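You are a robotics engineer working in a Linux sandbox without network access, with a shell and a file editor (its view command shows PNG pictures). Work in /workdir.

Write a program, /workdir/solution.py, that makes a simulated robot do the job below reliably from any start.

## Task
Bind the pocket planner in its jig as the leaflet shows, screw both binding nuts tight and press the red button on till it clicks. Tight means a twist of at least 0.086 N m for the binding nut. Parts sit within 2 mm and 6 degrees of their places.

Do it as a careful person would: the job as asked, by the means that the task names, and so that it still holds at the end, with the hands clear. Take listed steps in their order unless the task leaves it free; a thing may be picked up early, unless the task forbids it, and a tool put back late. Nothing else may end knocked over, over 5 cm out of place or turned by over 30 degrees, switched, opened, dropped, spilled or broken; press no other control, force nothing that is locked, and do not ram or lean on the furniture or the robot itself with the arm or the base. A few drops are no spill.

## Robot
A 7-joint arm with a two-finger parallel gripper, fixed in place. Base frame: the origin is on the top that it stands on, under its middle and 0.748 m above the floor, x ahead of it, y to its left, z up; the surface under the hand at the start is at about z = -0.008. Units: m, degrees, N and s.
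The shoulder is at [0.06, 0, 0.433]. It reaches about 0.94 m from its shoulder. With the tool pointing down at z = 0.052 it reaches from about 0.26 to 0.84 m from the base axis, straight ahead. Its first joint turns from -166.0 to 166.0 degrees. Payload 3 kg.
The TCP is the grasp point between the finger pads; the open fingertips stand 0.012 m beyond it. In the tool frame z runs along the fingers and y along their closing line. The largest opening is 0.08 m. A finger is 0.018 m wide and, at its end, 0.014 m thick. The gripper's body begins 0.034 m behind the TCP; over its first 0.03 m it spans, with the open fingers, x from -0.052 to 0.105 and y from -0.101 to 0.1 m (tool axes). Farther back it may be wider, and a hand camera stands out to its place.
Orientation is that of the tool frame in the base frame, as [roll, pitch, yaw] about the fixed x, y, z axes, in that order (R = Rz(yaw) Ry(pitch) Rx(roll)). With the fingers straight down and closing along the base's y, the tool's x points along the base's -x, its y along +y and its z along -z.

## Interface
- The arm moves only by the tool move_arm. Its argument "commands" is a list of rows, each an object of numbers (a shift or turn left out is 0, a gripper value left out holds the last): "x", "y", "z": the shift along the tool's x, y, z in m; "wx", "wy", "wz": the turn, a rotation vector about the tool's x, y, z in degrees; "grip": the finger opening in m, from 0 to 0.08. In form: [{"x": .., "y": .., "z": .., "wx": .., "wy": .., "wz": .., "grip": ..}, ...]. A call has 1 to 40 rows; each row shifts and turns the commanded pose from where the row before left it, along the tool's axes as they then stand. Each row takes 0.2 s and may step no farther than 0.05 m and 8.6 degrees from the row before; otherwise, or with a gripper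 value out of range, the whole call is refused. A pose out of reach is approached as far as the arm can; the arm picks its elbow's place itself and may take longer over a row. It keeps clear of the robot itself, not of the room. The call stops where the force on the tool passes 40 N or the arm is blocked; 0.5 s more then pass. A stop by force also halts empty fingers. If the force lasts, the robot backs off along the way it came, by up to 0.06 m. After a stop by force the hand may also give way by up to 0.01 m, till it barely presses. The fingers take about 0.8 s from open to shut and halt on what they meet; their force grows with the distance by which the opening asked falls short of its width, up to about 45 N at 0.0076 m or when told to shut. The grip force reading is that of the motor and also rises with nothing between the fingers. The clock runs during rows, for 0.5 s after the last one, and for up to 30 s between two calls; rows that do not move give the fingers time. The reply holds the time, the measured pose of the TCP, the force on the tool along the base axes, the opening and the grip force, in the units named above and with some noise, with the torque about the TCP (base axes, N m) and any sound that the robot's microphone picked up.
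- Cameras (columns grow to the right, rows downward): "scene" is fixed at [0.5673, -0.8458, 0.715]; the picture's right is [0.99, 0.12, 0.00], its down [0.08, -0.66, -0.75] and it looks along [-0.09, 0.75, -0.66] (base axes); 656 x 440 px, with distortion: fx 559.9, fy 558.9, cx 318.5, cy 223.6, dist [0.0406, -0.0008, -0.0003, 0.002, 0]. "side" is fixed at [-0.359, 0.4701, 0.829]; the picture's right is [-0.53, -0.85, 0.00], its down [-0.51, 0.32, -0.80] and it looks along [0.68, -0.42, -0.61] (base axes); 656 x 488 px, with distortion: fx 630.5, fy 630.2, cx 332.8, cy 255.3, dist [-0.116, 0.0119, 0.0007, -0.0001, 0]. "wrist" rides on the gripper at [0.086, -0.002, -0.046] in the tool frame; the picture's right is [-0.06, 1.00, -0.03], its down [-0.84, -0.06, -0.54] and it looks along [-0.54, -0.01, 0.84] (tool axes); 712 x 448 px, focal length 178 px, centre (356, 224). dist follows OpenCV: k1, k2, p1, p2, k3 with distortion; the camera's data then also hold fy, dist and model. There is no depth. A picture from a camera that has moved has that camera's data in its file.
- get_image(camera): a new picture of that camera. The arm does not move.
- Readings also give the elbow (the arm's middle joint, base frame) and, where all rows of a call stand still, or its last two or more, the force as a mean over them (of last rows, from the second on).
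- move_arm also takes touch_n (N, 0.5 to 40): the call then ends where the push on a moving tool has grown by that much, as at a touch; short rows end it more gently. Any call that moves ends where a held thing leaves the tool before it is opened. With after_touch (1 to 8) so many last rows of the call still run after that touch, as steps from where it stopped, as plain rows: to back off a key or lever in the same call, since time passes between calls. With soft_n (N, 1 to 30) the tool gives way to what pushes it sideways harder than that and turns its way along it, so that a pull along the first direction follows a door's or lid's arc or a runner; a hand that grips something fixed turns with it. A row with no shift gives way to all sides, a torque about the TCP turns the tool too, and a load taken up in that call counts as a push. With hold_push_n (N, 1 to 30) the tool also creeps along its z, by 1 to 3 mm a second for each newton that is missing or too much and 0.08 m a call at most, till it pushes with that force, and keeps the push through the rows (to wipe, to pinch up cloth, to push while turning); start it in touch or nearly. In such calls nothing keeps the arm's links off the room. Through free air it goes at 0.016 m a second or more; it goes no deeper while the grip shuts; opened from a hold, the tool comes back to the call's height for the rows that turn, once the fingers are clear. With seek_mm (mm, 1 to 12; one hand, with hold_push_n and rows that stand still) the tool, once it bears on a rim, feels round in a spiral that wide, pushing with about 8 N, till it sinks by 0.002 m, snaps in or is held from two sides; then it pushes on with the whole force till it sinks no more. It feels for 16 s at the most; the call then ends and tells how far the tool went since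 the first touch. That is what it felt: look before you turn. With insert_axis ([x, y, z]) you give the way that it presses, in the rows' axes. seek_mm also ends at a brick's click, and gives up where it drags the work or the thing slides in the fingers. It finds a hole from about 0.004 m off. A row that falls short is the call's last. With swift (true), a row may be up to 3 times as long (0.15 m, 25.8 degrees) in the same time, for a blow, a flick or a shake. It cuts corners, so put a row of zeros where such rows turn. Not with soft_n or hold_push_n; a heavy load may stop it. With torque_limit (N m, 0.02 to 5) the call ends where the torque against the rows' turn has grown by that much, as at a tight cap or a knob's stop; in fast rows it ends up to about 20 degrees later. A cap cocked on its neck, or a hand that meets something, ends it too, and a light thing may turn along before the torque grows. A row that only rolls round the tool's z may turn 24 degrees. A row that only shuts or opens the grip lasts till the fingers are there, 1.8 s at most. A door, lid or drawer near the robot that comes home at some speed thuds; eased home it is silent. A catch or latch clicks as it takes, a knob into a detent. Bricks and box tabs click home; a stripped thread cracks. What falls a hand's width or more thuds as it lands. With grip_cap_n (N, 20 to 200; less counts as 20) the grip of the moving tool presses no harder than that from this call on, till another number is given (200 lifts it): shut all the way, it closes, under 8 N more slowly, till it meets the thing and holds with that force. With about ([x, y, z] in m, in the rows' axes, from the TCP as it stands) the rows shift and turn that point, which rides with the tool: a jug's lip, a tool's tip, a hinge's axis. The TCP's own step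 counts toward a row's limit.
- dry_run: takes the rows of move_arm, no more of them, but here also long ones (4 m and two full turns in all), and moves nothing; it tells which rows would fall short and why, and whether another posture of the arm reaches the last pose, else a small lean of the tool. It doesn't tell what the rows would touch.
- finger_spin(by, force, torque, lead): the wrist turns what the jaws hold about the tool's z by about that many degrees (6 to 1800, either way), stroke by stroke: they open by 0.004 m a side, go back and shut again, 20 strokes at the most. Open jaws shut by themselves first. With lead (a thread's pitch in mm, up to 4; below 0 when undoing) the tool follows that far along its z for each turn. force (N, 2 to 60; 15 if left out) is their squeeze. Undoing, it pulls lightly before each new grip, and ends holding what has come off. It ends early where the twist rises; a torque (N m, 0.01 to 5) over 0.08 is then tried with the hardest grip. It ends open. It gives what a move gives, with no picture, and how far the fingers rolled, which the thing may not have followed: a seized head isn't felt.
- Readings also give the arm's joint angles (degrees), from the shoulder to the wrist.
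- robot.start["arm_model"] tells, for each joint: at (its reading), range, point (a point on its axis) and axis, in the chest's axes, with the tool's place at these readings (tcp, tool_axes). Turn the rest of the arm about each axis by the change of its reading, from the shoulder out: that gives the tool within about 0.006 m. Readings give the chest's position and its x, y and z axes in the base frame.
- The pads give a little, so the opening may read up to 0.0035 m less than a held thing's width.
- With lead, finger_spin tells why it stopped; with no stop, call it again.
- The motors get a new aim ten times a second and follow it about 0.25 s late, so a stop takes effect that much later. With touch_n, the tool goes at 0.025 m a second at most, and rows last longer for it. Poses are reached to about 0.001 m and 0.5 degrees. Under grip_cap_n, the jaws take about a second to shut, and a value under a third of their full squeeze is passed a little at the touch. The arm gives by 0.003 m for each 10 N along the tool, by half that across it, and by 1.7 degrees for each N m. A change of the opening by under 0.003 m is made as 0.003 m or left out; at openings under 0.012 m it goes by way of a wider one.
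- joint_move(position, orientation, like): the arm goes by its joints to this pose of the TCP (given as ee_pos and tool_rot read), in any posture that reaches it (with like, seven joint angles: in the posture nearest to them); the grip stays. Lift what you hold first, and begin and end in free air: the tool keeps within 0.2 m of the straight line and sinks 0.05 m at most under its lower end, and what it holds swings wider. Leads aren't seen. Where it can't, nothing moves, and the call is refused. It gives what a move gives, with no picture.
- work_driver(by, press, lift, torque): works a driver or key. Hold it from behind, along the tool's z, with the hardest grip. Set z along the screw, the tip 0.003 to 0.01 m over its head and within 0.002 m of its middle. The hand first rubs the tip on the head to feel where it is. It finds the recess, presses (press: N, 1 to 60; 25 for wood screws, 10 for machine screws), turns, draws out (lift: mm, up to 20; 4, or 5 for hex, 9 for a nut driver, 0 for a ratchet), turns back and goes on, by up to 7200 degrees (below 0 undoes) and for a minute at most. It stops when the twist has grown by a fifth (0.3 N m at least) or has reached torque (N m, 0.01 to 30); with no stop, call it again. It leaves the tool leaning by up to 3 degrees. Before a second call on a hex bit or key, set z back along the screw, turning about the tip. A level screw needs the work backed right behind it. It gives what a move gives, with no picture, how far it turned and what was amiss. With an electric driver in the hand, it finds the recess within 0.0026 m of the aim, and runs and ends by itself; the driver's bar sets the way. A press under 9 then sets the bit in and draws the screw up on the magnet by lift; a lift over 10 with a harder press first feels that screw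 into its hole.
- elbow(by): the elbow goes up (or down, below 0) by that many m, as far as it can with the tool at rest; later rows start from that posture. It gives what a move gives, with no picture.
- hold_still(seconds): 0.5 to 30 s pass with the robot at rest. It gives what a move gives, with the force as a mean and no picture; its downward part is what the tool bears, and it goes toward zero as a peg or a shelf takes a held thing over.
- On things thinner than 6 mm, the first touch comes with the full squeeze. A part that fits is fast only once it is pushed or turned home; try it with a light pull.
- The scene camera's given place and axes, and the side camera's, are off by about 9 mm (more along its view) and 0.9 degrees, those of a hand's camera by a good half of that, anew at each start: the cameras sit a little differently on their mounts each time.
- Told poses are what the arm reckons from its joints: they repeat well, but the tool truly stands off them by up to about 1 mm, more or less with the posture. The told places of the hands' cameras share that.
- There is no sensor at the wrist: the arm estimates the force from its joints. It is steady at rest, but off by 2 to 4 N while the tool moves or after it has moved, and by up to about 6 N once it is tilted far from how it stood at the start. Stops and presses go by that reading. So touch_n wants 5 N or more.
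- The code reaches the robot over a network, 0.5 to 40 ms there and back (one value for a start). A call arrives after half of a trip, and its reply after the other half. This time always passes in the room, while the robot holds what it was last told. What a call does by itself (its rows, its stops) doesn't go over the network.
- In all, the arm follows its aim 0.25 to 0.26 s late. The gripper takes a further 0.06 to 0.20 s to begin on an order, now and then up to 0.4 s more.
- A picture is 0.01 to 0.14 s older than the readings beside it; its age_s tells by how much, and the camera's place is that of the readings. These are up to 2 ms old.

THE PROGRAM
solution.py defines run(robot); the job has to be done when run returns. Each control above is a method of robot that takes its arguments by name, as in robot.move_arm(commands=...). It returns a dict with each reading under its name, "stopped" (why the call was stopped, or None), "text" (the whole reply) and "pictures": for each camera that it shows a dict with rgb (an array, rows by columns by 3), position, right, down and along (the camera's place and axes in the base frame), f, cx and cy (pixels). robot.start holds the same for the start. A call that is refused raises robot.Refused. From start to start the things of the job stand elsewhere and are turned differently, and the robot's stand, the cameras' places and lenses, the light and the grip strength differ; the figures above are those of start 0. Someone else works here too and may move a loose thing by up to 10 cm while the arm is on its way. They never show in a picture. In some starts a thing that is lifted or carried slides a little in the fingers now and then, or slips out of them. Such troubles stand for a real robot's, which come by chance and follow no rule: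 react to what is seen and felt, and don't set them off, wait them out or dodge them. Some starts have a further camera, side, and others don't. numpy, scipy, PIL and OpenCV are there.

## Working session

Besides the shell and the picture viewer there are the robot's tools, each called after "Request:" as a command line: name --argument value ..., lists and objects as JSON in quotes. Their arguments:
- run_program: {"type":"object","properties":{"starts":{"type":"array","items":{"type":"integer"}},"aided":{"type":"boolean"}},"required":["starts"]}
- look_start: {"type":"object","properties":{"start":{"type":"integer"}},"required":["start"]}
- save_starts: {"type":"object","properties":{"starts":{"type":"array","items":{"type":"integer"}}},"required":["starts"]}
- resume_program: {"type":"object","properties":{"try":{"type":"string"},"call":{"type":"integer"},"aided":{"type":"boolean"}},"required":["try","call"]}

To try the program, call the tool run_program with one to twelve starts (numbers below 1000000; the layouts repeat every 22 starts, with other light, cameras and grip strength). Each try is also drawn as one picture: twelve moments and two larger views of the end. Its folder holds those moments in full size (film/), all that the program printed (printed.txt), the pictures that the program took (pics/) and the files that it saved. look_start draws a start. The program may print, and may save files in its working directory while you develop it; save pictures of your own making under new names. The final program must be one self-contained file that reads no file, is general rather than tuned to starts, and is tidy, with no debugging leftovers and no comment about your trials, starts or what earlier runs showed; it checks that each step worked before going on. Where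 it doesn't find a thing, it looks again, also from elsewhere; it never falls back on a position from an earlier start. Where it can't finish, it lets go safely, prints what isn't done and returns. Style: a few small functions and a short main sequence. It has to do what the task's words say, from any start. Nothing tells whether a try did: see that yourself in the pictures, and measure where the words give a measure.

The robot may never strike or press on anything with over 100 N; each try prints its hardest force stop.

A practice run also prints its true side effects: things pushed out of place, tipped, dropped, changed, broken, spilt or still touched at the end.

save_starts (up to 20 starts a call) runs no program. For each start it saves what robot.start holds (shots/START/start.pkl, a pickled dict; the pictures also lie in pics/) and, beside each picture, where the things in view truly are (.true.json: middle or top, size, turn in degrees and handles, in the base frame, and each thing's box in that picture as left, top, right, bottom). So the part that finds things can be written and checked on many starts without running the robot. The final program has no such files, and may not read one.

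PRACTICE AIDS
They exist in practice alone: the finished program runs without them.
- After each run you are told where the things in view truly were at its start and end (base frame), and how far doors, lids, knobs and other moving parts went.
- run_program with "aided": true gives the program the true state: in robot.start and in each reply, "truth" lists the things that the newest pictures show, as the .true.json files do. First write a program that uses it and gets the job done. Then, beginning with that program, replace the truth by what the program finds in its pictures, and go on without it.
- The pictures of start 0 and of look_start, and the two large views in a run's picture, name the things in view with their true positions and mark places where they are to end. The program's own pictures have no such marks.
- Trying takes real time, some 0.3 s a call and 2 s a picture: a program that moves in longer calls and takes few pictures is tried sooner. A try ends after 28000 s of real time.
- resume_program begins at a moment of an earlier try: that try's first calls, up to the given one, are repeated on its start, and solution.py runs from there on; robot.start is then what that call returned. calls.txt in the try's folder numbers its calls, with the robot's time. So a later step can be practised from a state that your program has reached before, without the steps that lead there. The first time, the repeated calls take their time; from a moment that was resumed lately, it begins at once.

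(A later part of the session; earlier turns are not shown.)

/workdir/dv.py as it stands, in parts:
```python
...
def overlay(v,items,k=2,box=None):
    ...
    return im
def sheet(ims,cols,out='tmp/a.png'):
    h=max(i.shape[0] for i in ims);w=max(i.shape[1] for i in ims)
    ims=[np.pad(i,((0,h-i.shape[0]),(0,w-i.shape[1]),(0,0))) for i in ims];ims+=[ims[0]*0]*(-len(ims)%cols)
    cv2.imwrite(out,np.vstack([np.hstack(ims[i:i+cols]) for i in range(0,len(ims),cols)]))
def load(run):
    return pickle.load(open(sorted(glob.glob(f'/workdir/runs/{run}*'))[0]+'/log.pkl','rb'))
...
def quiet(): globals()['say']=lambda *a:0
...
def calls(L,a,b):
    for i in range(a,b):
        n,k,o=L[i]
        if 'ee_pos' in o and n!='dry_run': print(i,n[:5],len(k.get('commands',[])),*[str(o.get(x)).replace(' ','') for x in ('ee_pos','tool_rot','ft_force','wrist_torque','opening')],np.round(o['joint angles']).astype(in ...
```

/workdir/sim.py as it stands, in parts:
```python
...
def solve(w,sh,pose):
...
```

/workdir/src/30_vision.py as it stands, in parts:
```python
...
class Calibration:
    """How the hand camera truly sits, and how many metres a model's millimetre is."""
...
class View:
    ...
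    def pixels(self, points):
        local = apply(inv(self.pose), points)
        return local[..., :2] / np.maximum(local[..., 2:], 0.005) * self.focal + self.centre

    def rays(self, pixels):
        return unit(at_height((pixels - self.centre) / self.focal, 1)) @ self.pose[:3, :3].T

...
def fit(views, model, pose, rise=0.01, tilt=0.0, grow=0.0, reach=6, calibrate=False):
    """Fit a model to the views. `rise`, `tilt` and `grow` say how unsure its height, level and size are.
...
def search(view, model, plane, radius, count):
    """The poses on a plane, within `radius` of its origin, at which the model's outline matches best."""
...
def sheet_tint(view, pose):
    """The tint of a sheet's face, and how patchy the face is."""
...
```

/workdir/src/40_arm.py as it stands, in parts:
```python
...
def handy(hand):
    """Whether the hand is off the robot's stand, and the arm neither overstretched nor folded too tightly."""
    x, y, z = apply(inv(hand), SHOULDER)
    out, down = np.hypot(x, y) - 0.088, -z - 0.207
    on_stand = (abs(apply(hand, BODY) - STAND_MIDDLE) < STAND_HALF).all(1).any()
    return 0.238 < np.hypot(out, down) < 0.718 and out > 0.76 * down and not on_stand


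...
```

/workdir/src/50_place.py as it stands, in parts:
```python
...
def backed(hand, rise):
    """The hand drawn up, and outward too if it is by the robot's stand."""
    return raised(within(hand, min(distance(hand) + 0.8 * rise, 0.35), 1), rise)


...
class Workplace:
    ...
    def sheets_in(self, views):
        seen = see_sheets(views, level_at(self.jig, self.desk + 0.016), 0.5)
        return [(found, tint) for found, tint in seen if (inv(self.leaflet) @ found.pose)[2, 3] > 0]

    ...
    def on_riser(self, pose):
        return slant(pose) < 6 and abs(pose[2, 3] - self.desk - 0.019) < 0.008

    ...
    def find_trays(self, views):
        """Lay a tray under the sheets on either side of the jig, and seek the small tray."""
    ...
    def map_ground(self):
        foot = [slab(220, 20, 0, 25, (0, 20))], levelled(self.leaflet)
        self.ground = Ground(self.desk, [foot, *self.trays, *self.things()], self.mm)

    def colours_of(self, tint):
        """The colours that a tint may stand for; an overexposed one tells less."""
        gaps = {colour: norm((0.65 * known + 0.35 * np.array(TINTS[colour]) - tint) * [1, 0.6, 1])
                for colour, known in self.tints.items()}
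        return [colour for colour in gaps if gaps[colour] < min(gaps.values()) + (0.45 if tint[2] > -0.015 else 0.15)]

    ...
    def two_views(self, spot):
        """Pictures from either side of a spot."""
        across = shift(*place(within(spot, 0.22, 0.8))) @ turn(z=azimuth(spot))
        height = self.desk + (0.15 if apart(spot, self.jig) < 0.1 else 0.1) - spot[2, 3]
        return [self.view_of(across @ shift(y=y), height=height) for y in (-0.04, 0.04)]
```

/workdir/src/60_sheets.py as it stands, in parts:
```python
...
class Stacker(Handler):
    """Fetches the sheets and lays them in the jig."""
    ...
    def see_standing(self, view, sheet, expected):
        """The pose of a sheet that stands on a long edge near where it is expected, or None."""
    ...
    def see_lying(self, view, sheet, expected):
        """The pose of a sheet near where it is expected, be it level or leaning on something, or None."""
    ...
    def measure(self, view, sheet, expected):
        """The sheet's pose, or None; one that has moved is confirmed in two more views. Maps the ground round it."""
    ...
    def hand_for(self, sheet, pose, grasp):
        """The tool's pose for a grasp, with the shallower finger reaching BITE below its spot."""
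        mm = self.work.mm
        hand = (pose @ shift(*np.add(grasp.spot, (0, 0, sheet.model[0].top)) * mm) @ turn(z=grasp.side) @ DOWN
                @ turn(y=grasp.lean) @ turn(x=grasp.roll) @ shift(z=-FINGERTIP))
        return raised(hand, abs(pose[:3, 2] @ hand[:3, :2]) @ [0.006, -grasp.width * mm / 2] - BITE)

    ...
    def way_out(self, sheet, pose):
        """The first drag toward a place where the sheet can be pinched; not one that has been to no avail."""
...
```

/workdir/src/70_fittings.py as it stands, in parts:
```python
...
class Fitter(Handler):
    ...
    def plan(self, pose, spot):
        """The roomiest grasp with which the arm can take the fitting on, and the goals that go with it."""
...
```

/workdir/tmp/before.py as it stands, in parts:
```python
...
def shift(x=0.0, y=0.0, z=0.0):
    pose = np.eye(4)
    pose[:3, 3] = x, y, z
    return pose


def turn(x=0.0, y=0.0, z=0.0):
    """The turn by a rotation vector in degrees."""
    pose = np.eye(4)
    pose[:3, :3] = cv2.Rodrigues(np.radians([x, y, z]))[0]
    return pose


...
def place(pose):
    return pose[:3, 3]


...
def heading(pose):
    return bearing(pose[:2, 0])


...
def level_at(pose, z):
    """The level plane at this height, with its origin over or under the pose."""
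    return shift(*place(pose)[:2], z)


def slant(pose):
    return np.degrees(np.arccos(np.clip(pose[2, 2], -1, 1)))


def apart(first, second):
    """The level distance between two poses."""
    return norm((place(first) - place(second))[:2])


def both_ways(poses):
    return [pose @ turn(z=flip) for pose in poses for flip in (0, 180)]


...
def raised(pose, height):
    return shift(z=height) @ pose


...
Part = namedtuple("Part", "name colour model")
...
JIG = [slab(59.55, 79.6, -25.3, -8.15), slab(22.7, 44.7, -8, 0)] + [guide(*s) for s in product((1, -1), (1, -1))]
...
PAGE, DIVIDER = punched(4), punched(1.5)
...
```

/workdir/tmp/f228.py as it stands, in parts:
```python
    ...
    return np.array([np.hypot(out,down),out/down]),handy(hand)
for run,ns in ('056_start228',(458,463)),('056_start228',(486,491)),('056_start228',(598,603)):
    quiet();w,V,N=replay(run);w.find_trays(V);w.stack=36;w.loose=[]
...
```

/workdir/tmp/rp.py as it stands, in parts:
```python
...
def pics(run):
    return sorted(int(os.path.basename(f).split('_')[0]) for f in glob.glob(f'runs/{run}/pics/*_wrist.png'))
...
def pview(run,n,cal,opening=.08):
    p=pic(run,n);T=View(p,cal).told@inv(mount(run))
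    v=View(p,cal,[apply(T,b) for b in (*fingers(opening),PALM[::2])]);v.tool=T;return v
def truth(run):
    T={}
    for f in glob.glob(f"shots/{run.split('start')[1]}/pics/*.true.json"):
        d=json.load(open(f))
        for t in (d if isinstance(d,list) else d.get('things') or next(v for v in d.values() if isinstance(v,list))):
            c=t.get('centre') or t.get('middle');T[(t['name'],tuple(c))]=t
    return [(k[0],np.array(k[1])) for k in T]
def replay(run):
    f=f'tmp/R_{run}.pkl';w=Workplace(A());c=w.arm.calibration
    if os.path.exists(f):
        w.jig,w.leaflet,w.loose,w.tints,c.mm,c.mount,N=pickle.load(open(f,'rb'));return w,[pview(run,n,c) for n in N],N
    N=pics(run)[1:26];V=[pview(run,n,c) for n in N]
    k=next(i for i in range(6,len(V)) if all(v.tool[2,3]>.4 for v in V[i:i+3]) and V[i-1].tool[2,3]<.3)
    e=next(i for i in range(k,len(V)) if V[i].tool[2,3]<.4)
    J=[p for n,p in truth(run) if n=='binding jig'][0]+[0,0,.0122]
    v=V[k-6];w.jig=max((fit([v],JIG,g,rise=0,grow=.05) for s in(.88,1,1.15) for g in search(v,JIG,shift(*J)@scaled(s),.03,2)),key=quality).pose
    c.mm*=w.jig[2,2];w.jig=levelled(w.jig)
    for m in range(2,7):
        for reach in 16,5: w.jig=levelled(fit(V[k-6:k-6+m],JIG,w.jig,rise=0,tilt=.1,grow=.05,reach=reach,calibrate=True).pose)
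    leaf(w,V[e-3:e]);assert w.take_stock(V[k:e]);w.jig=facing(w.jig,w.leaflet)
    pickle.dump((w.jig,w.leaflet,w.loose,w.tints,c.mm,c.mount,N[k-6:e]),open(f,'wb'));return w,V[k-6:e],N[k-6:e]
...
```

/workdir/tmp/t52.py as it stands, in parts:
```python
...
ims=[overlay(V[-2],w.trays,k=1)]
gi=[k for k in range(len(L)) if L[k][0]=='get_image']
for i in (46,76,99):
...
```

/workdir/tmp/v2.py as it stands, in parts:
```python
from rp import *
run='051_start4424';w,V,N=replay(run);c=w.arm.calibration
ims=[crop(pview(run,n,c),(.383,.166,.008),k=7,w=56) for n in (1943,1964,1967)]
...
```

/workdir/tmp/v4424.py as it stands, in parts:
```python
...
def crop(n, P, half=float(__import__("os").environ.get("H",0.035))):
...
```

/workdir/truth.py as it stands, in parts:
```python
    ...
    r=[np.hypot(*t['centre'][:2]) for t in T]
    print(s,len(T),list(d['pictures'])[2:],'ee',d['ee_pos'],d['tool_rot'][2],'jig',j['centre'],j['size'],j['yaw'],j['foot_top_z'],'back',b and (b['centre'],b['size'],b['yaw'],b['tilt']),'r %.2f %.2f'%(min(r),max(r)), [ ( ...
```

View /workdir/runs/056_start234/film.png

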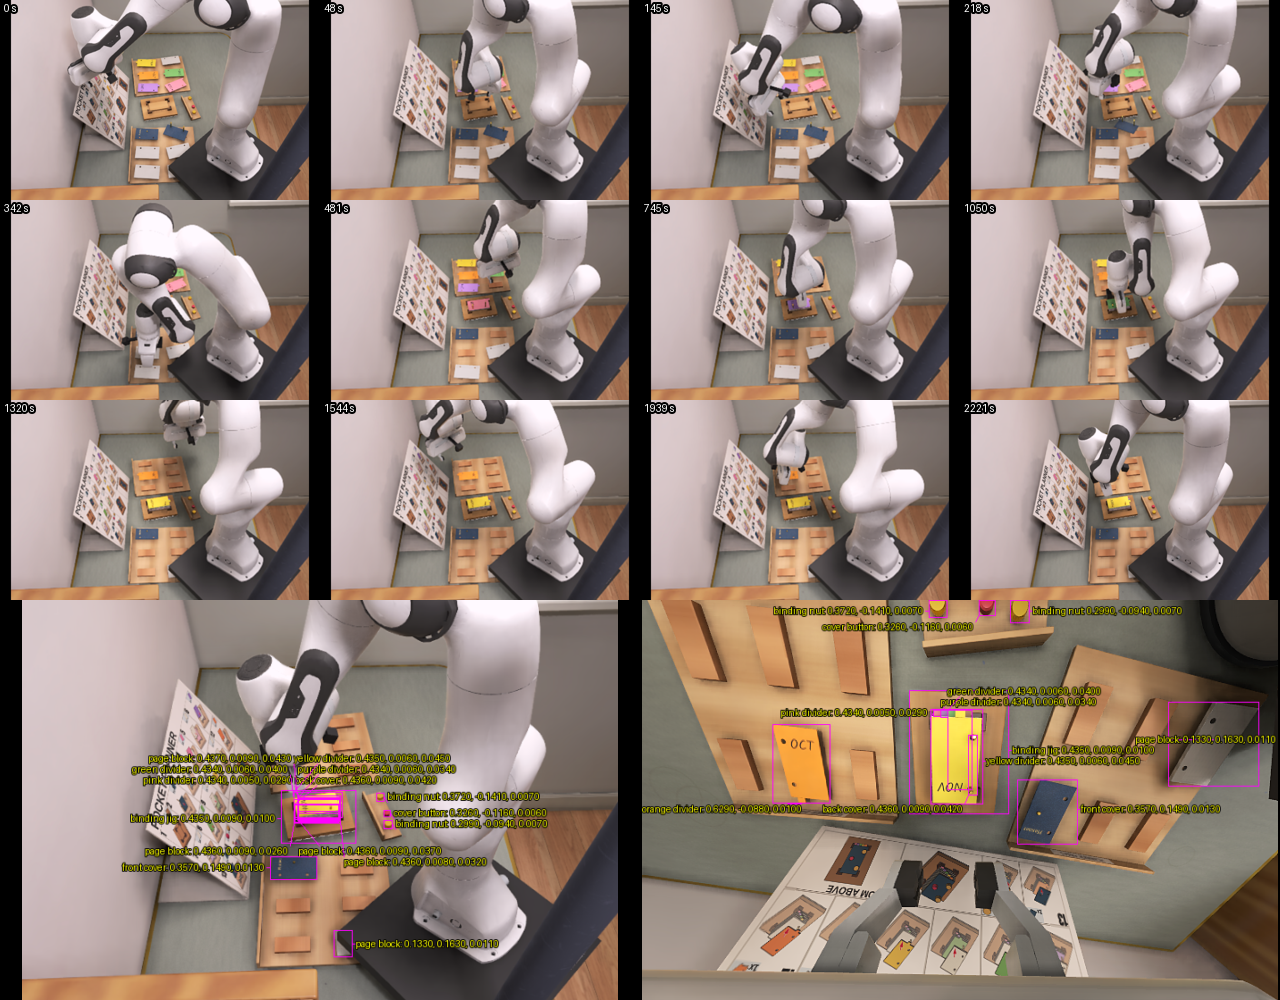

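```bash
cd /workdir && export PYTHONPATH=$PYTHONPATH:.:tmp OMP_NUM_THREADS=1 && sed -n '/^class Stacker/,/def measure/p' src/60* | grep -v "say(" && cat > tmp/f234.py <<'E'
from rp import *
quiet();run='056_start234';w,V,N=replay(run);c=w.arm.calibration
C=[l.split() for l in open(f'runs/{run}/calls.txt')];P=iter(pics(run)[1:]);s='';out=[]
for l in C:
    if l[3]=='get_image':
        n=next(P);t=pview(run,n,c).tool
        out.append((float(l[1]),'%s #%d(%d,%d,%d)'%(('%dm'%s.count('m')+(' %dd'%s.count('d'))*('d' in s)+' H'*('h' in s)) if len(s)>5 else '',n,*np.round(place(t)*100))));s=''
    else: s+=l[3][0]
print(' '.join(o for t,o in out if 1090<t<1750))
E
python3 tmp/f234.py
```

```text
class Stacker(Handler):
    """Fetches the sheets and lays them in the jig."""

    def __init__(self, work):
        super().__init__(work)
        self.handles, self.dragged, self.slides = [], [], iter(())

    def may_be(self, view, sheet, expected, pose):
        """Whether the view has the sheet's colour at a pose, and no other sheet is known to lie there."""
        work, (tint, patchy) = self.work, sheet_tint(view, pose)
        others = [other for colour, other in work.loose
                  if other is not expected and colour != "cover" and work.on_riser(other)]
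        known = any(apart(pose, other) < 0.01 for other in others) or work.in_stack(pose)
        return patchy < 0.3 and sheet.colour in work.colours_of(tint) and not known and pose[2, 3] > work.desk - 0.02

    def see_standing(self, view, sheet, expected):
        """The pose of a sheet that stands on a long edge near where it is expected, or None."""
        alike, fits = partial(self.may_be, view, sheet, expected), []
        for height in 55, 63, 71:
            plane = level_at(expected, self.work.desk + height * self.work.mm)
            edges = search(view, [slab(1.5, 49.7, 0, 0)], plane, 0.14, 30)
            guesses = [edge @ turn(y=-tilt) @ shift(-0.028) for edge in both_ways(edges) for tilt in (70, 100)]
            fits += [fit([view], sheet.model[:1], guess, tilt=10, reach=8) for guess in filter(alike, guesses)]
        found = max((found for found in fits if found.body > 0.8 and alike(found.pose)), key=quality, default=None)
        return found and found.pose

    def see_lying(self, view, sheet, expected):
        """The pose of a sheet near where it is expected, be it level or leaning on something, or None."""
        work, alike, fits = self.work, partial(self.may_be, view, sheet, expected), []
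        planes = [levelled(expected)] + [level_at(expected, work.desk + z) for z in np.arange(6) * 0.014]
        planes += [level_at(expected, work.desk + 0.02) @ turn(z=heading(work.jig) + yaw) @ turn(y=tilt) @ shift(z=z)
                   for z, tilt, yaw in product((0, 0.02, -0.02, 0.04, -0.04), (22, 45), range(0, 360, 45))]
        for number, plane in enumerate(planes):
            guesses = [expected] * (number == 0) + search(view, PAGE, plane, 0.12, 8)
            for guess in islice(filter(alike, guesses), 3):
                rough = max((fit([view], sheet.model[:1], guess @ turn(*tilt), tilt=15, reach=8)
                             for tilt in ((0, 0), (14, 0), (-14, 0), (0, 14), (0, -14))), key=quality)
                found = max((fit([view], sheet.model, pose, tilt=10) for pose in both_ways([rough.pose])), key=quality)
                if found.body > 0.55 and found.detail > 0.45 and quality(found) > 1.2 and alike(found.pose):
                    fits.append((quality(found) - 4 * apart(found.pose, expected), found.pose))
            if any(score > 1.55 - 0.012 * number for score, _ in fits):
                break
        return max(fits, key=lambda entry: entry[0])[1] if fits else None

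    def measure(self, view, sheet, expected):Traceback (most recent call last):
  File "/workdir/tmp/f234.py", line 2, in <module>
    quiet();run='056_start234';w,V,N=replay(run);c=w.arm.calibration
                                     ~~~~~~^^^^^
  File "/workdir/tmp/rp.py", line 36, in replay
    leaf(w,V[e-3:e]);assert w.take_stock(V[k:e]);w.jig=facing(w.jig,w.leaflet)
                            ~~~~~~~~~~~~^^^^^^^^
AssertionError
```

```bash
cd /workdir && export PYTHONPATH=$PYTHONPATH:.:tmp OMP_NUM_THREADS=1 && sed -i "s/w,V,N=replay(run);c=w.arm.calibration/c=Calibration()/; s/if 1090<t<1750/if t<110 or 1090<t<1750/" tmp/f234.py && python3 tmp/f234.py; python3 - <<'E' 2>&1 | cut -c1-600 | head -3
from rp import *
replay('056_start234')
E
```

```text
 #5(43,-4,42)  #8(44,1,24) 9m #21(43,1,15)  #23(43,1,8)  #26(43,1,12)  #28(43,1,12)  #31(43,1,12)  #36(53,1,42)  #40(41,1,42)  #43(33,1,42)  #48(52,9,42)  #53(40,7,42)  #55(32,5,42)  #580(43,-7,9)  #584(32,19,11) 3m 3d #591(25,18,7)  #597(25,17,6) 11m #611(60,-22,11) 4m 2d #619(56,-20,7)  #625(44,1,9)  #628(44,1,8)  #630(44,1,5)  #634(46,5,12)  #639(75,-16,11) 4m 2d #647(71,-15,6)  #652(44,1,9)  #655(44,1,8)  #657(44,1,6)  #661(46,5,12)  #666(41,-11,14)  #672(51,-30,9)  #675(56,-22,9) 8m #686(54,-26,13)  #691(46,-26,13)  #696(51,-30,9)  #699(56,-22,9)  #703(53,1,42)  #707(41,1,42)  #709(33,1,42)  #713(59,-2,12)  #719(71,-7,9)  #721(67,-3,13)  #724(69,-5,12)  #727(70,-7,9)  #729(67,-2,12)  #732(69,-6,12)  #735(70,-7,9)  #737(67,-2,12)  #740(68,-5,12)  #743(69,-7,10)  #745(67,-1,12)  #748(68,-4,13)  #751(69,-7,10)  #753(66,-2,12)  #756(68,-4,13)  #759(69,-7,10)  #761(66,-2,12)  #764(68,-4,13)  #767(69,-7,10)  #769(66,-2,12) 8m H #782(46,5,12)  #788(68,-4,13)  #791(69,-7,10)  #793(66,-2,12)  #796(68,-4,13)  #799(69,-7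,10)  #801(66,-2,12)  #804(68,-4,13)  #807(69,-7,10)  #809(66,-2,12) 5m H #819(46,5,12)  #824(68,-4,13)  #827(69,-7,10)  #829(66,-2,12)  #832(68,-4,13)  #835(69,-7,10)  #837(66,-2,12)  #840(68,-4,13)  #843(69,-7,10)  #845(66,-2,12)  #848(68,-4,13)  #851(69,-7,10)  #853(66,-2,12)  #856(68,-4,13)  #859(69,-7,10)  #861(67,-2,12) 8m #873(69,-4,13)  #876(70,-7,9)  #878(67,-2,12) 8m #889(69,-4,13)  #892(69,-7,10)  #894(67,-2,12) 8m #905(69,-4,13)  #909(66,-5,10)  #911(63,1,12) 8m H #924(46,5,12)  #929(66,-1,13)  #932(67,-5,10)  #934(64,0,12)  #937(66,-1,12)  #940(67,-5,10)  #942(64,0,12)  #945(66,-2,13)  #948(66,-4,10)  #950(63,1,12)
Traceback (most recent call last):
  File "<stdin>", line 2, in <module>
  File "/workdir/tmp/rp.py", line 36, in replay
```

```bash
cd /workdir && export PYTHONPATH=$PYTHONPATH:.:tmp OMP_NUM_THREADS=1 && sed -i 's/assert w.take_stock(V\[k:e\]);/w.take_stock(V[k:e]);/' tmp/rp.py && cat > tmp/g234.py <<'E'
from rp import *
quiet();run='056_start234';w,V,N=replay(run);c=w.arm.calibration
for k in (slice(6,9),slice(9,12)):
    print([(tuple(np.round(place(f.pose)*100).astype(int).tolist()),int(f.body*100),int(f.detail*100)) for f,t in w.sheets_in(V[k])])
P=shift(.133,.163,.009)@turn(z=143)
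for v in V[6:]:
    f=fit([v],DIVIDER,P,tilt=4,reach=3);G=search(v,PAGE,level_at(w.jig,w.desk+.016),.5,200)
    print('%.2f %.2f'%(f.body,f.detail),sheet_tint(v,f.pose),[i for i,g in enumerate(G) if apart(g,P)<.012])
ims=[crop(pview(run,n,c),(.133,.163,.011),k=4,w=70) for n in (36,40,43,53,55)]
a=np.hstack(ims);b=np.hstack([pview(run,n,c).rgb[...,::-1][:,6:706] for n in (713,719)])
cv2.imwrite('tmp/a.png',np.vstack([a,b]))
E
python3 tmp/g234.py; grep -n "TINTS =" -A3 src/20*
```

```text
[((42, -3, 2), 82, 22), ((28, 21, 0), 82, 10), ((21, 26, 0), 70, 33), ((44, 0, 2), 75, 12), ((69, -15, 0), 72, 12)]
[((35, 14, -1), 87, 4), ((28, 20, -1), 78, 20), ((19, 25, -1), 82, 12), ((44, 0, 2), 75, 27), ((43, -3, 0), 74, 27), ((62, -10, 1), 80, 14), ((70, -15, 0), 77, 14)]
0.20 0.00 (array([0., 0., 0.]), inf) []
0.38 0.27 (array([ 0.152, -0.189, -0.317], dtype=float32), np.float32(0.11674696)) [81]
0.27 0.10 (array([ 0.157, -0.197, -0.304], dtype=float32), np.float32(0.16846463)) [126]
0.68 0.25 (array([0., 0., 0.]), inf) []
0.34 0.23 (array([ 0.156, -0.196, -0.276], dtype=float32), np.float32(0.15899143)) [93]
0.31 0.29 (array([ 0.147, -0.191, -0.339], dtype=float32), np.float32(0.16585009)) [97]
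54:TINTS = {"cover": (-0.3, 0.3, -0.55), "page": (0.1, -0.1, -0.05), "pink": (1.05, 0.2, -0.1),
55-         "purple": (0.65, 0.8, -0.2), "green": (-0.6, -1.1, -0.2), "yellow": (0.3, -1.8, -0.1),
56-         "orange": (1.0, -1.45, -0.1)}
57-DIVIDERS = list(TINTS)[2:]
```

View /workdir/tmp/a.png

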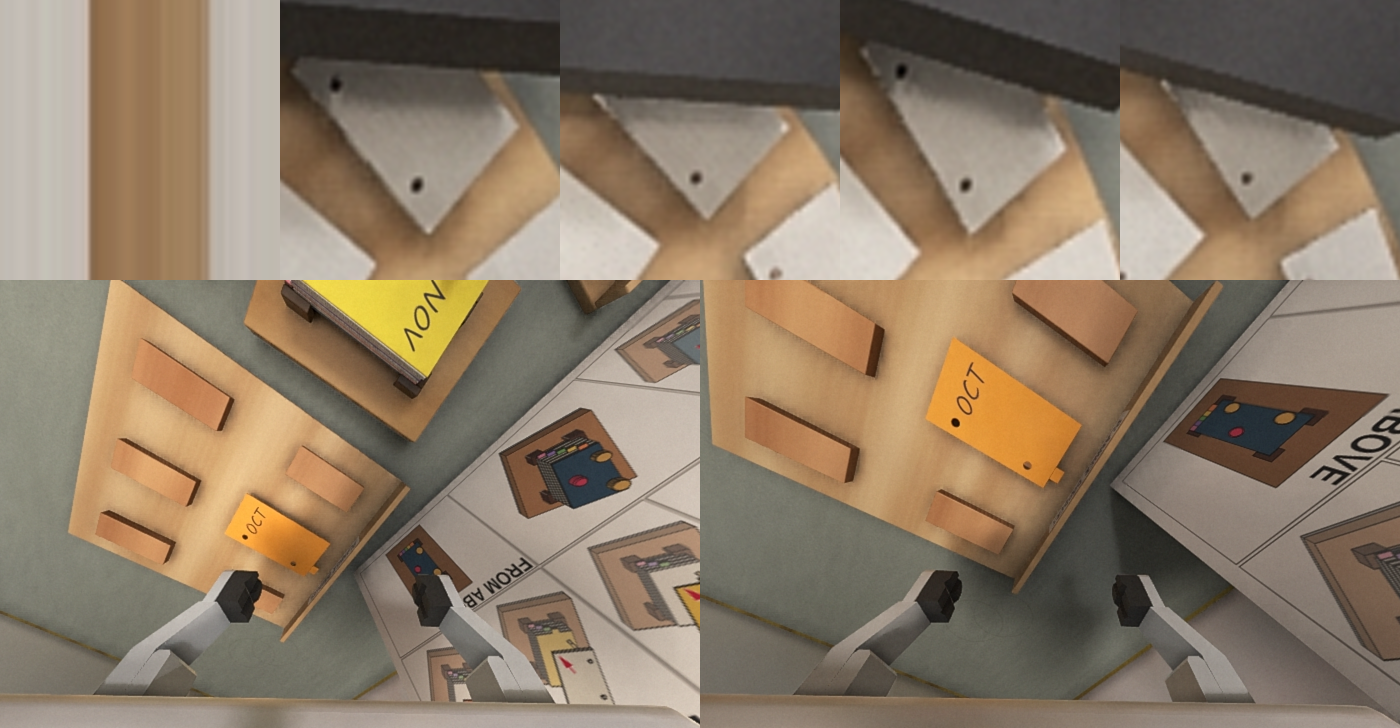

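```bash
cd /workdir && export PYTHONPATH=$PYTHONPATH:.:tmp OMP_NUM_THREADS=1 && rm tmp/R_056_start234.pkl; sed -i 's/max((fit(\[v\],JIG,g,rise=0,grow=.05) for s in(.88,1,1.15)/max((fit([v],JIG,g,rise=0,grow=.02,reach=3) for s in np.arange(.86,1.22,.03)/' tmp/rp.py && cat > tmp/g234.py <<'E'
from rp import *
import dv
run='056_start234';w,V,N=replay(run);c=w.arm.calibration;print(c.mm,place(w.jig),V[0].focal)
for k in (slice(6,9),slice(6,12)):
    print([(tuple(np.round(place(f.pose)*100).astype(int).tolist()),int(f.body*100),int(f.detail*100),int(f.support)) for f,t in w.sheets_in(V[k])])
print([(c_,tuple(np.round(place(p)*100).astype(int).tolist())) for c_,p in w.loose])
E
python3 tmp/g234.py | cut -c1-900
```

```text
stock 13 [('cover', 95, 81, 0.15), ('cover', 95, 43, 0.17), ('page', 84, 39, 0.09), ('page', 79, 50, 1.32), ('page', 98, 100, 0.08), ('page', 99, 100, 0.1), ('page', 81, 31, 0.69), ('pink', 95, 100, 0.23), ('purple', 88, 100, 0.13), ('green', 91, 100, 1.42), ('yellow', 78, 41, 0.53), ('orange', 89, 100, 0.52)] [(74, 41)]
0.0010729551209222343 [0.366 0.28  0.021] 185.3
[((19, 7, -3), 99, 100, 168), ((26, 18, -3), 98, 100, 166), ((49, -19, -2), 95, 100, 160), ((64, -12, -3), 88, 100, 142), ((73, -18, -2), 90, 93, 142), ((57, -6, -3), 86, 100, 138), ((34, 12, -3), 95, 81, 142), ((27, 2, -3), 95, 43, 104), ((21, 22, 0), 84, 39, 43), ((56, -22, 1), 77, 31, 50)]
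[((19, 7, -3), 99, 100, 168), ((26, 18, -3), 98, 100, 166), ((49, -19, -2), 95, 100, 160), ((74, -18, -2), 91, 100, 150), ((65, -13, -2), 89, 100, 144), ((58, -7, -2), 88, 100, 142), ((34, 12, -3), 95, 81, 142), ((27, 2, -3), 95, 43, 104), ((57, -22, 1), 79, 50, 72), ((21, 22, 0), 84, 39, 43), ((63, -10, 0), 78, 41, 62), ((33, -13, -1), 81, 31, 60), ((72, -16, 0), 74, 41, 52)]
[('cover', (34, 12, -3)), ('purple', (58, -7, -2)), ('page', (33, -13, -1)), ('yellow', (63, -10, 0)), ('pink', (49, -19, -2)), ('orange', (65, -13, -2)), ('page', (57, -22, 1)), ('green', (74, -18, -2)), ('page', (26, 18, -3)), ('page', (21, 22, 0)), ('cover', (27, 2, -3)), ('page', (19, 7, -3))]
```

```bash
cd /workdir && export PYTHONPATH=$PYTHONPATH:.:tmp OMP_NUM_THREADS=1 && python3 - <<'E' | cut -c1-400
from rp import *
run='056_start234'
print([p for n,p in truth(run) if n=='binding jig']);print(os.listdir('shots/234/pics'))
c=Calibration();V=[pview(run,n,c) for n in (8,21,23,26,28,31)]
J=shift(.435,.009,.022)@turn(z=-32);c.mm=.00092
for v in V:
    f=fit([v],JIG,J,rise=0,reach=12);print(place(f.pose),f.body,f.detail)
print([(place(g),heading(g)) for g in search(V[0],JIG,J,.03,2)])
E
```

```text
[array([0.397, 0.371, 0.009])]
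['000_wrist.true.json', '000_scene.png', '000_side.true.json', '000_wrist.json', '000_scene.json', '000_scene.true.json', '000_wrist.png', '000_side.json', '000_side.png']
[0.434 0.005 0.022] 0.2636363636363636 0.546448087431694
[0.435 0.003 0.022] 0.3409090909090909 0.35023041474654376
[0.43  0.005 0.022] 0.48872180451127817 0.3993610223642173
[0.436 0.011 0.022] 0.2318181818181818 0.4392857142857143
[0.433 0.004 0.022] 0.18181818181818182 0.4132231404958678
[0.436 0.006 0.022] 0.5454545454545454 0.37282229965156793
[(array([0.431, 0.   , 0.022]), np.float64(-32.0)), (array([0.438, 0.012, 0.022]), np.float64(-32.0))]
```

```bash
cd /workdir && export PYTHONPATH=$PYTHONPATH:.:tmp OMP_NUM_THREADS=1 && python3 - <<'E' | cut -c1-400
from rp import *
for s in 14,212,4436,234,15,213,235,228,224,232:
    T=truth(f'x_start{s}');print(s,[p for n,p in T if n in('binding jig','back cover','cover button')])
for s in 234,235,228,224,232:
    print(s,[json.load(open(f'{d}/pics/000_wrist.json'))['position'] for d in (f'shots/{s}',f'runs/056_start{s}')],[json.load(open(f'{d}/pics/000_wrist.json'))['f'] for d in (f'shots/{s}',f'runs/056_start{s}')])
for s in range(22): print(s,[(p[:2]*100).round().astype(int).tolist() for n,p in truth(f'x_start{s}') if n=='binding jig'],end=' ')
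E
```

```text
14 [array([0.397, 0.371, 0.009]), array([0.257, 0.272, 0.03 ]), array([0.399, 0.218, 0.006])]
212 [array([0.397, 0.371, 0.009]), array([0.257, 0.272, 0.03 ]), array([0.399, 0.218, 0.006])]
4436 [array([0.397, 0.371, 0.009]), array([0.257, 0.272, 0.03 ]), array([0.399, 0.218, 0.006])]
234 [array([0.397, 0.371, 0.009]), array([0.257, 0.272, 0.03 ]), array([0.399, 0.218, 0.006])]
15 [array([ 0.535, -0.038,  0.017]), array([ 0.349, -0.036,  0.038]), array([ 0.395, -0.161,  0.012])]
213 [array([ 0.535, -0.038,  0.017]), array([ 0.349, -0.036,  0.038]), array([ 0.395, -0.161,  0.012])]
235 [array([ 0.535, -0.038,  0.017]), array([ 0.349, -0.037,  0.038]), array([ 0.395, -0.161,  0.012])]
228 [array([ 0.358, -0.243,  0.015]), array([ 0.243, -0.081,  0.035]), array([ 0.177, -0.253,  0.011])]
224 [array([0.45 , 0.393, 0.008]), array([0.328, 0.251, 0.028]), array([0.495, 0.213, 0.003])]
232 [array([0.478, 0.302, 0.015]), array([0.356, 0.199, 0.036]), array([0.512, 0.164, 0.01 ])]
234 [[0.1039, 0.4498, 0.3494], [0.427, 0.2294, 0.3503]] [185.3, 185.3]
235 [[0.3923, -0.0802, 0.3224], [0.3923, -0.0802, 0.3224]] [185.8, 185.8]
228 [[0.0521, -0.3745, 0.3474], [0.0521, -0.3745, 0.3474]] [183.9, 183.9]
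224 [[0.3749, -0.0095, 0.3699], [0.3749, -0.0095, 0.3699]] [172.5, 172.5]
232 [[0.3812, 0.0587, 0.3306], [0.3812, 0.0587, 0.3306]] [175.8, 175.8]
0 [[55, -3]] 1 [[52, -12]] 2 [[47, 3]] 3 [[39, 35]] 4 [[45, 39]] 5 [[33, -43]] 6 [[26, 36]] 7 [[53, -7]] 8 [[36, -24]] 9 [[36, 38]] 10 [[47, 32]] 11 [[43, -10]] 12 [[48, 30]] 13 [[52, 24]] 14 [[40, 37]] 15 [[54, -4]] 16 [[35, 38]] 17 [[54, -5]] 18 [[48, 24]] 19 [[39, 38]] 20 [[32, 32]] 21 [[35, 30]] 
```

```bash
cd /workdir && export PYTHONPATH=$PYTHONPATH:.:tmp OMP_NUM_THREADS=1 && rm tmp/R_056_start234.pkl; sed -i "s/^    v=V\[k-6\];/    if run=='056_start234': J=np.array([.435,.009,.0215])\n    v=V[k-6];/" tmp/rp.py && cat >> tmp/g234.py <<'E'
w.find_trays(V);w.stack=5*2+2+3.5*4-2;w.stack=26
S=Stacker(w);page=Part('page','page',PAGE);ims=[]
L0=w.loose
for n,two in (666,(672,675)),(691,(696,699)),(713,(719,721)),(724,(727,729)):
    v=pview(run,n,c);w.two_views=lambda s:[pview(run,k,c) for k in two];w.arm.pose=pview(run,two[1],c).tool
    if n==666: w.loose=[e for e in L0 if e[0]=='orange' or not w.on_riser(e[1])]
    if n==713:
        w.loose=[(col,f.pose) for f,t in w.sheets_in([pview(run,k,c) for k in (703,707,709)]) for col in w.colours_of(t)]
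        print([(c_,tuple(np.round(place(p)*100).astype(int).tolist())) for c_,p in w.loose])
    if n in(691,724): w.loose.insert(0,('page',last))
    e=min([p for col,p in w.loose if col=='page'],key=lambda p:apart(p,v.tool@shift(.045)))
    p=S.see_lying(v,page,e);print(n,'lying',p is not None,place(e))
    if p is None: p=S.see_standing(v,page,e)
    r=S.measure(v,page,e)
    if r is not None: last=p=r
    if p is not None:
        print('  ->',r is not None,place(p),slant(p),'leaflet',place(inv(w.leaflet)@p),sheet_tint(v,p),w.tints['page'],[(int(fit([u],PAGE,p,reach=1.5).support)) for u in w.two_views(0)+[v]])
        ims+=[overlay(u,[(PAGE,p)],k=2,box=(300,260)) for u in [v]+w.two_views(0)]
sheet(ims,3)
E
python3 tmp/g234.py | cut -c1-700
```

```text
stock 12 [('cover', 95, 100, 0.16), ('cover', 94, 54, 0.17), ('page', 96, 100, 0.09), ('page', 99, 100, 0.1), ('page', 76, 25, 0.68), ('page', 99, 100, 0.1), ('page', 100, 100, 0.09), ('pink', 95, 100, 0.22), ('purple', 87, 100, 0.08), ('green', 90, 100, 0.13), ('yellow', 90, 100, 0.46), ('orange', 91, 100, 0.49)] []
0.0009965336252268256 [0.435 0.01  0.021] 185.3
[((22, 26, 1), 100, 100, 132), ((28, 21, 1), 99, 100, 168), ((20, 11, 1), 99, 100, 168), ((63, -25, 1), 96, 100, 162), ((48, -15, 1), 94, 100, 156), ((63, -9, 1), 91, 100, 150), ((36, 15, 2), 96, 89, 152), ((55, -21, 1), 90, 100, 148), ((71, -15, 1), 90, 100, 148), ((56, -3, 1), 87, 100, 140), ((27, 5, 2), 94, 54, 112), ((35, -11, 0), 74, 16, 28)]
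[((22, 26, 1), 100, 100, 132), ((28, 21, 1), 99, 100, 168), ((20, 11, 1), 99, 100, 168), ((63, -25, 1), 96, 100, 162), ((48, -15, 1), 95, 100, 160), ((36, 15, 2), 95, 100, 160), ((63, -9, 1), 91, 100, 150), ((55, -21, 1), 90, 100, 148), ((71, -15, 1), 90, 100, 148), ((56, -3, 1), 87, 100, 140), ((27, 5, 2), 94, 54, 112), ((35, -11, 0), 76, 25, 40)]
[('purple', (56, -3, 1)), ('page', (35, -11, 0)), ('cover', (36, 15, 2)), ('pink', (48, -15, 1)), ('orange', (63, -9, 1)), ('green', (55, -21, 1)), ('page', (28, 21, 1)), ('yellow', (71, -15, 1)), ('page', (63, -25, 1)), ('page', (22, 26, 1)), ('cover', (27, 5, 2)), ('page', (20, 11, 1))]
    tray [-1.35  3.29  0.84] 0.7167525848739782 0.1762917933130699 0.18169991326973114
    tray [0.44 4.1  1.73] 0.9792329344966694 0.9874353288987435 0.6843760922754282
    tray [-237.82 -193.82  -67.27] 0.9929765834723685 0.8469184890656064 0.8680513133781307
    recognise 86 []
666 lying False [ 0.352 -0.113 -0.001]
    standing 245 None
    recognise 86 []
    standing 245 NoneTraceback (most recent call last):
  File "/workdir/tmp/g234.py", line 16, in <module>
    if n in(691,724): w.loose.insert(0,('page',last))
                                               ^^^^
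NameError: name 'last' is not defined. Did you mean: 'list'?
```

View /workdir/tmp/a.png

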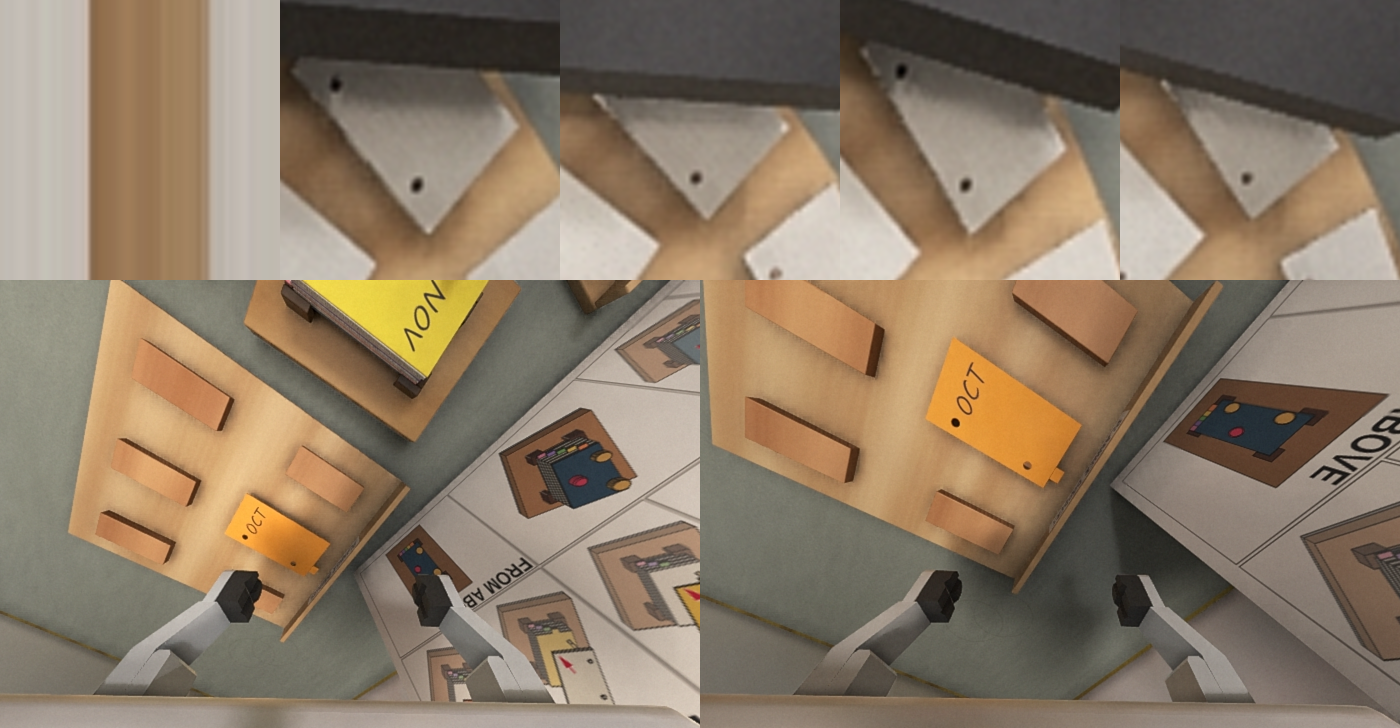

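```bash
cd /workdir && export PYTHONPATH=$PYTHONPATH:.:tmp OMP_NUM_THREADS=1 && cat > tmp/g234.py <<'E'
from rp import *
import dv
quiet();run='056_start234';w,V,N=replay(run);c=w.arm.calibration
P=shift(.133,.163,.0092)@turn(z=143)
for v in V[:6]:
    f=max((fit([v],DIVIDER,p,tilt=4,reach=3) for p in both_ways([P])),key=quality);print('close %.2f %.2f'%(f.body,f.detail),heading(f.pose).round(),end='; ')
w.loose=[(col,p if apart(p,shift(.35,-.11))>.03 else P) for col,p in w.loose]
dv.say=print;w.find_trays(V);w.stack=26
S=Stacker(w);page=Part('page','page',PAGE);ims=[]
L0=w.loose
w.loose=[e for e in L0 if e[0]=='orange' or apart(e[1],shift(.357,.15))<.02];w.map_ground();w.can_reach=lambda h:True;w.can_carry=lambda h,g:True
for p in both_ways([P]):
    r=S.plan(page,p);print('plan',r and r[0])
    if r: h=S.hand_for(page,p,r[0]);print([handy(q) for q in (h,raised(h,.012),backed(h,.045))])
    else:
        try: S.way_out(page,p)
        except Trouble as t: print(t)
quiet()
w.loose=[(col,f.pose) for f,t in w.sheets_in([pview(run,k,c) for k in (703,707,709)]) for col in w.colours_of(t)]
print([(c_,tuple(np.round(place(p)*100).astype(int).tolist())) for c_,p in w.loose])
for n,two in (691,(696,699)),(724,(727,729)):
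    v=pview(run,n,c);w.two_views=lambda s:[pview(run,k,c) for k in two];w.arm.pose=pview(run,two[1],c).tool
    e=shift(*place(v.tool@turn(y=-12)@shift(.045,0,.1)));w.loose.insert(0,('page',e))
    p=S.see_lying(v,page,e);print(n,'lying',p is not None,place(e),place(inv(w.leaflet)@e))
    if p is None: p=S.see_standing(v,page,e)
    if p is not None:
        r=S.measure(v,page,e)
        if r is not None: p=r
        print('  ->',r is not None,place(p),slant(p),'leaflet',place(inv(w.leaflet)@p),sheet_tint(v,p),w.tints['page'],[tuple(np.round(fit([u],PAGE,p,reach=1.5)[1:],2).tolist()) for u in w.two_views(0)+[v]])
        ims+=[overlay(u,[(PAGE,p)],k=2,box=(356,300)) for u in [v]+w.two_views(0)[:1]]
box=np.array(list(product((-.125,.125),(-.11,.19),(.06,.08))))
for n in 43,55,23,26,28,584,661,597:
    v=pview(run,n,c);im=v.rgb[...,::-1].copy();cv2.polylines(im,[cv2.convexHull(np.round(v.pixels(box)).astype(np.int32))],True,(0,255,0),1);ims.append(cv2.getRectSubPix(im,(356,300),tuple(np.clip(v.pixels(np.array([.13,.16,.05])),(178,150),(534,298)).round()+.5)))
sheet(ims,4)
E
python3 tmp/g234.py | cut -c1-700
```

```text
close 0.98 0.20 -36.0; close 0.00 0.00 143.0; close 0.00 0.00 143.0; close 0.00 0.00 143.0; close 0.00 0.00 143.0; close 0.81 0.38 143.0;     tray [-1.57 -1.74 -0.78] 0.9773636606596297 0.7983761840324763 0.5929759704251386
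    tray [0.44 4.1  1.73] 0.9792191954969519 0.9874446085672083 0.6836236933797909
    tray [-237.82 -193.82  -67.27] 0.9929765834723685 0.8469184890656064 0.8680513133781307
  plan Grasp(spot=(0, -23, 0), width=56, side=90, lean=20, roll=0) 2.0 r 0.17860011198204775 tilt [0. 0.] z 15.657215282424273 
plan Grasp(spot=(0, -23, 0), width=56, side=90, lean=20, roll=0)
[True, True, True]
  plan Grasp(spot=(0, 23, 0), width=56, side=-90, lean=20, roll=0) 2.0 r 0.17860011198204775 tilt [0. 0.] z 15.657215282424273 
plan Grasp(spot=(0, 23, 0), width=56, side=-90, lean=20, roll=0)
[True, True, True]
[('orange', (63, -9, 1)), ('yellow', (44, 1, 4)), ('cover', (36, 15, 2)), ('page', (55, -2, 2)), ('pink', (55, -2, 2)), ('orange', (55, -2, 2)), ('page', (72, -13, 1)), ('pink', (72, -13, 1)), ('orange', (72, -13, 1)), ('page', (62, -27, 1)), ('pink', (62, -27, 1)), ('orange', (62, -27, 1)), ('page', (47, -14, 3)), ('pink', (47, -14, 3)), ('orange', (47, -14, 3)), ('page', (22, 28, 1)), ('pink', (22, 28, 1)), ('page', (57, -23, 3)), ('pink', (57, -23, 3)), ('orange', (57, -23, 3)), ('page', (26, 3, 2)), ('page', (32, -10, -1)), ('page', (57, -4, 2)), ('orange', (57, -4, 2)), ('page', (35, -12, -1)), ('page', (26, 24, 2)), ('page', (63, -23, 3)), ('pink', (63, -23, 3)), ('orange', (63, -23, 3
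691 lying False [ 0.497 -0.238  0.035] [ 0.262 -0.11   0.274]
724 lying False [ 0.644 -0.046  0.016] [ 0.245 -0.006  0.055]
  -> True [0.602 0.053 0.023] 70.55574181610761 leaflet [0.148 0.023 0.019] (array([ 0.161, -0.159, -0.364], dtype=float32), np.float32(0.015771003)) [ 0.156 -0.228 -0.14 ] [(0.59, 0.0, 0.59, 25.0), (0.99, 0.67, 0.91, 84.0), (0.68, 0.0, 0.68, 57.0)]
```

View /workdir/tmp/a.png

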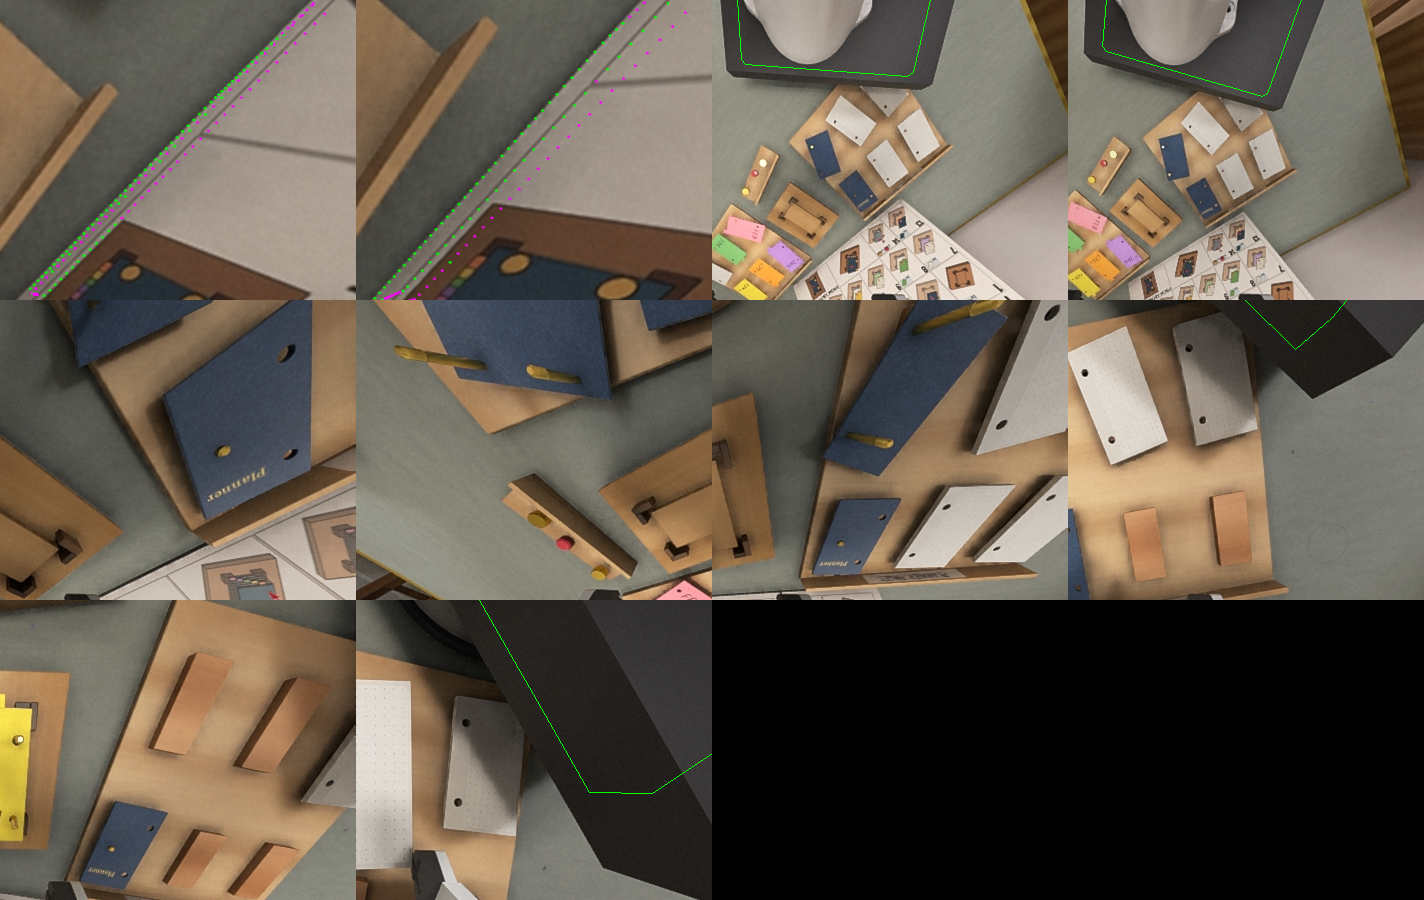

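```bash
cd /workdir && export PYTHONPATH=$PYTHONPATH:.:tmp OMP_NUM_THREADS=1 && cat > tmp/h234.py <<'E'
from rp import *
quiet();run='056_start234';w,V,N=replay(run);c=w.arm.calibration
A=np.zeros((3,3));b=np.zeros(3)
def ray(n,u):
    v=pview(run,n,c);ctr=np.clip(v.pixels(np.array([.13,.16,.05])),(178,150),(534,298)).round()+.5
    return place(v.pose),v.rays(np.array([np.array(u)+ctr-(177.5,149.5)]))[0]
for n,u in (584,(245,98)),(597,(248,268)),(43,(221,89)),(55,(212,109)):
    o,d=ray(n,u);M=np.eye(3)-np.outer(d,d);A+=M;b+=M@o
p=np.linalg.solve(A,b);o,d=ray(584,(323,57));print(p,o+d*((p-o)[:2]@d[:2])/(d[:2]@d[:2]))
box=np.array(list(product((-.137,.137),(-.118,.202),(.04,.08))));ims=[]
for run in ['056_start234','056_start228','051_start4424','050_start209','050_start212','050_start213','051_start4427','051_start4428']:
    w,V,N=replay(run);v=V[8];im=v.rgb[...,::-1].copy();cv2.polylines(im,[cv2.convexHull(np.round(v.pixels(box)).astype(np.int32))],True,(0,255,0),1);ims.append(cv2.getRectSubPix(im,(356,220),(float(np.clip(v.pixels(np.array([.08,.04,.05]))[0],178,534)),110.)))
sheet(ims,4)
E
python3 tmp/h234.py
```

```text
[0.141 0.228 0.065] [0.138 0.22  0.095]
```

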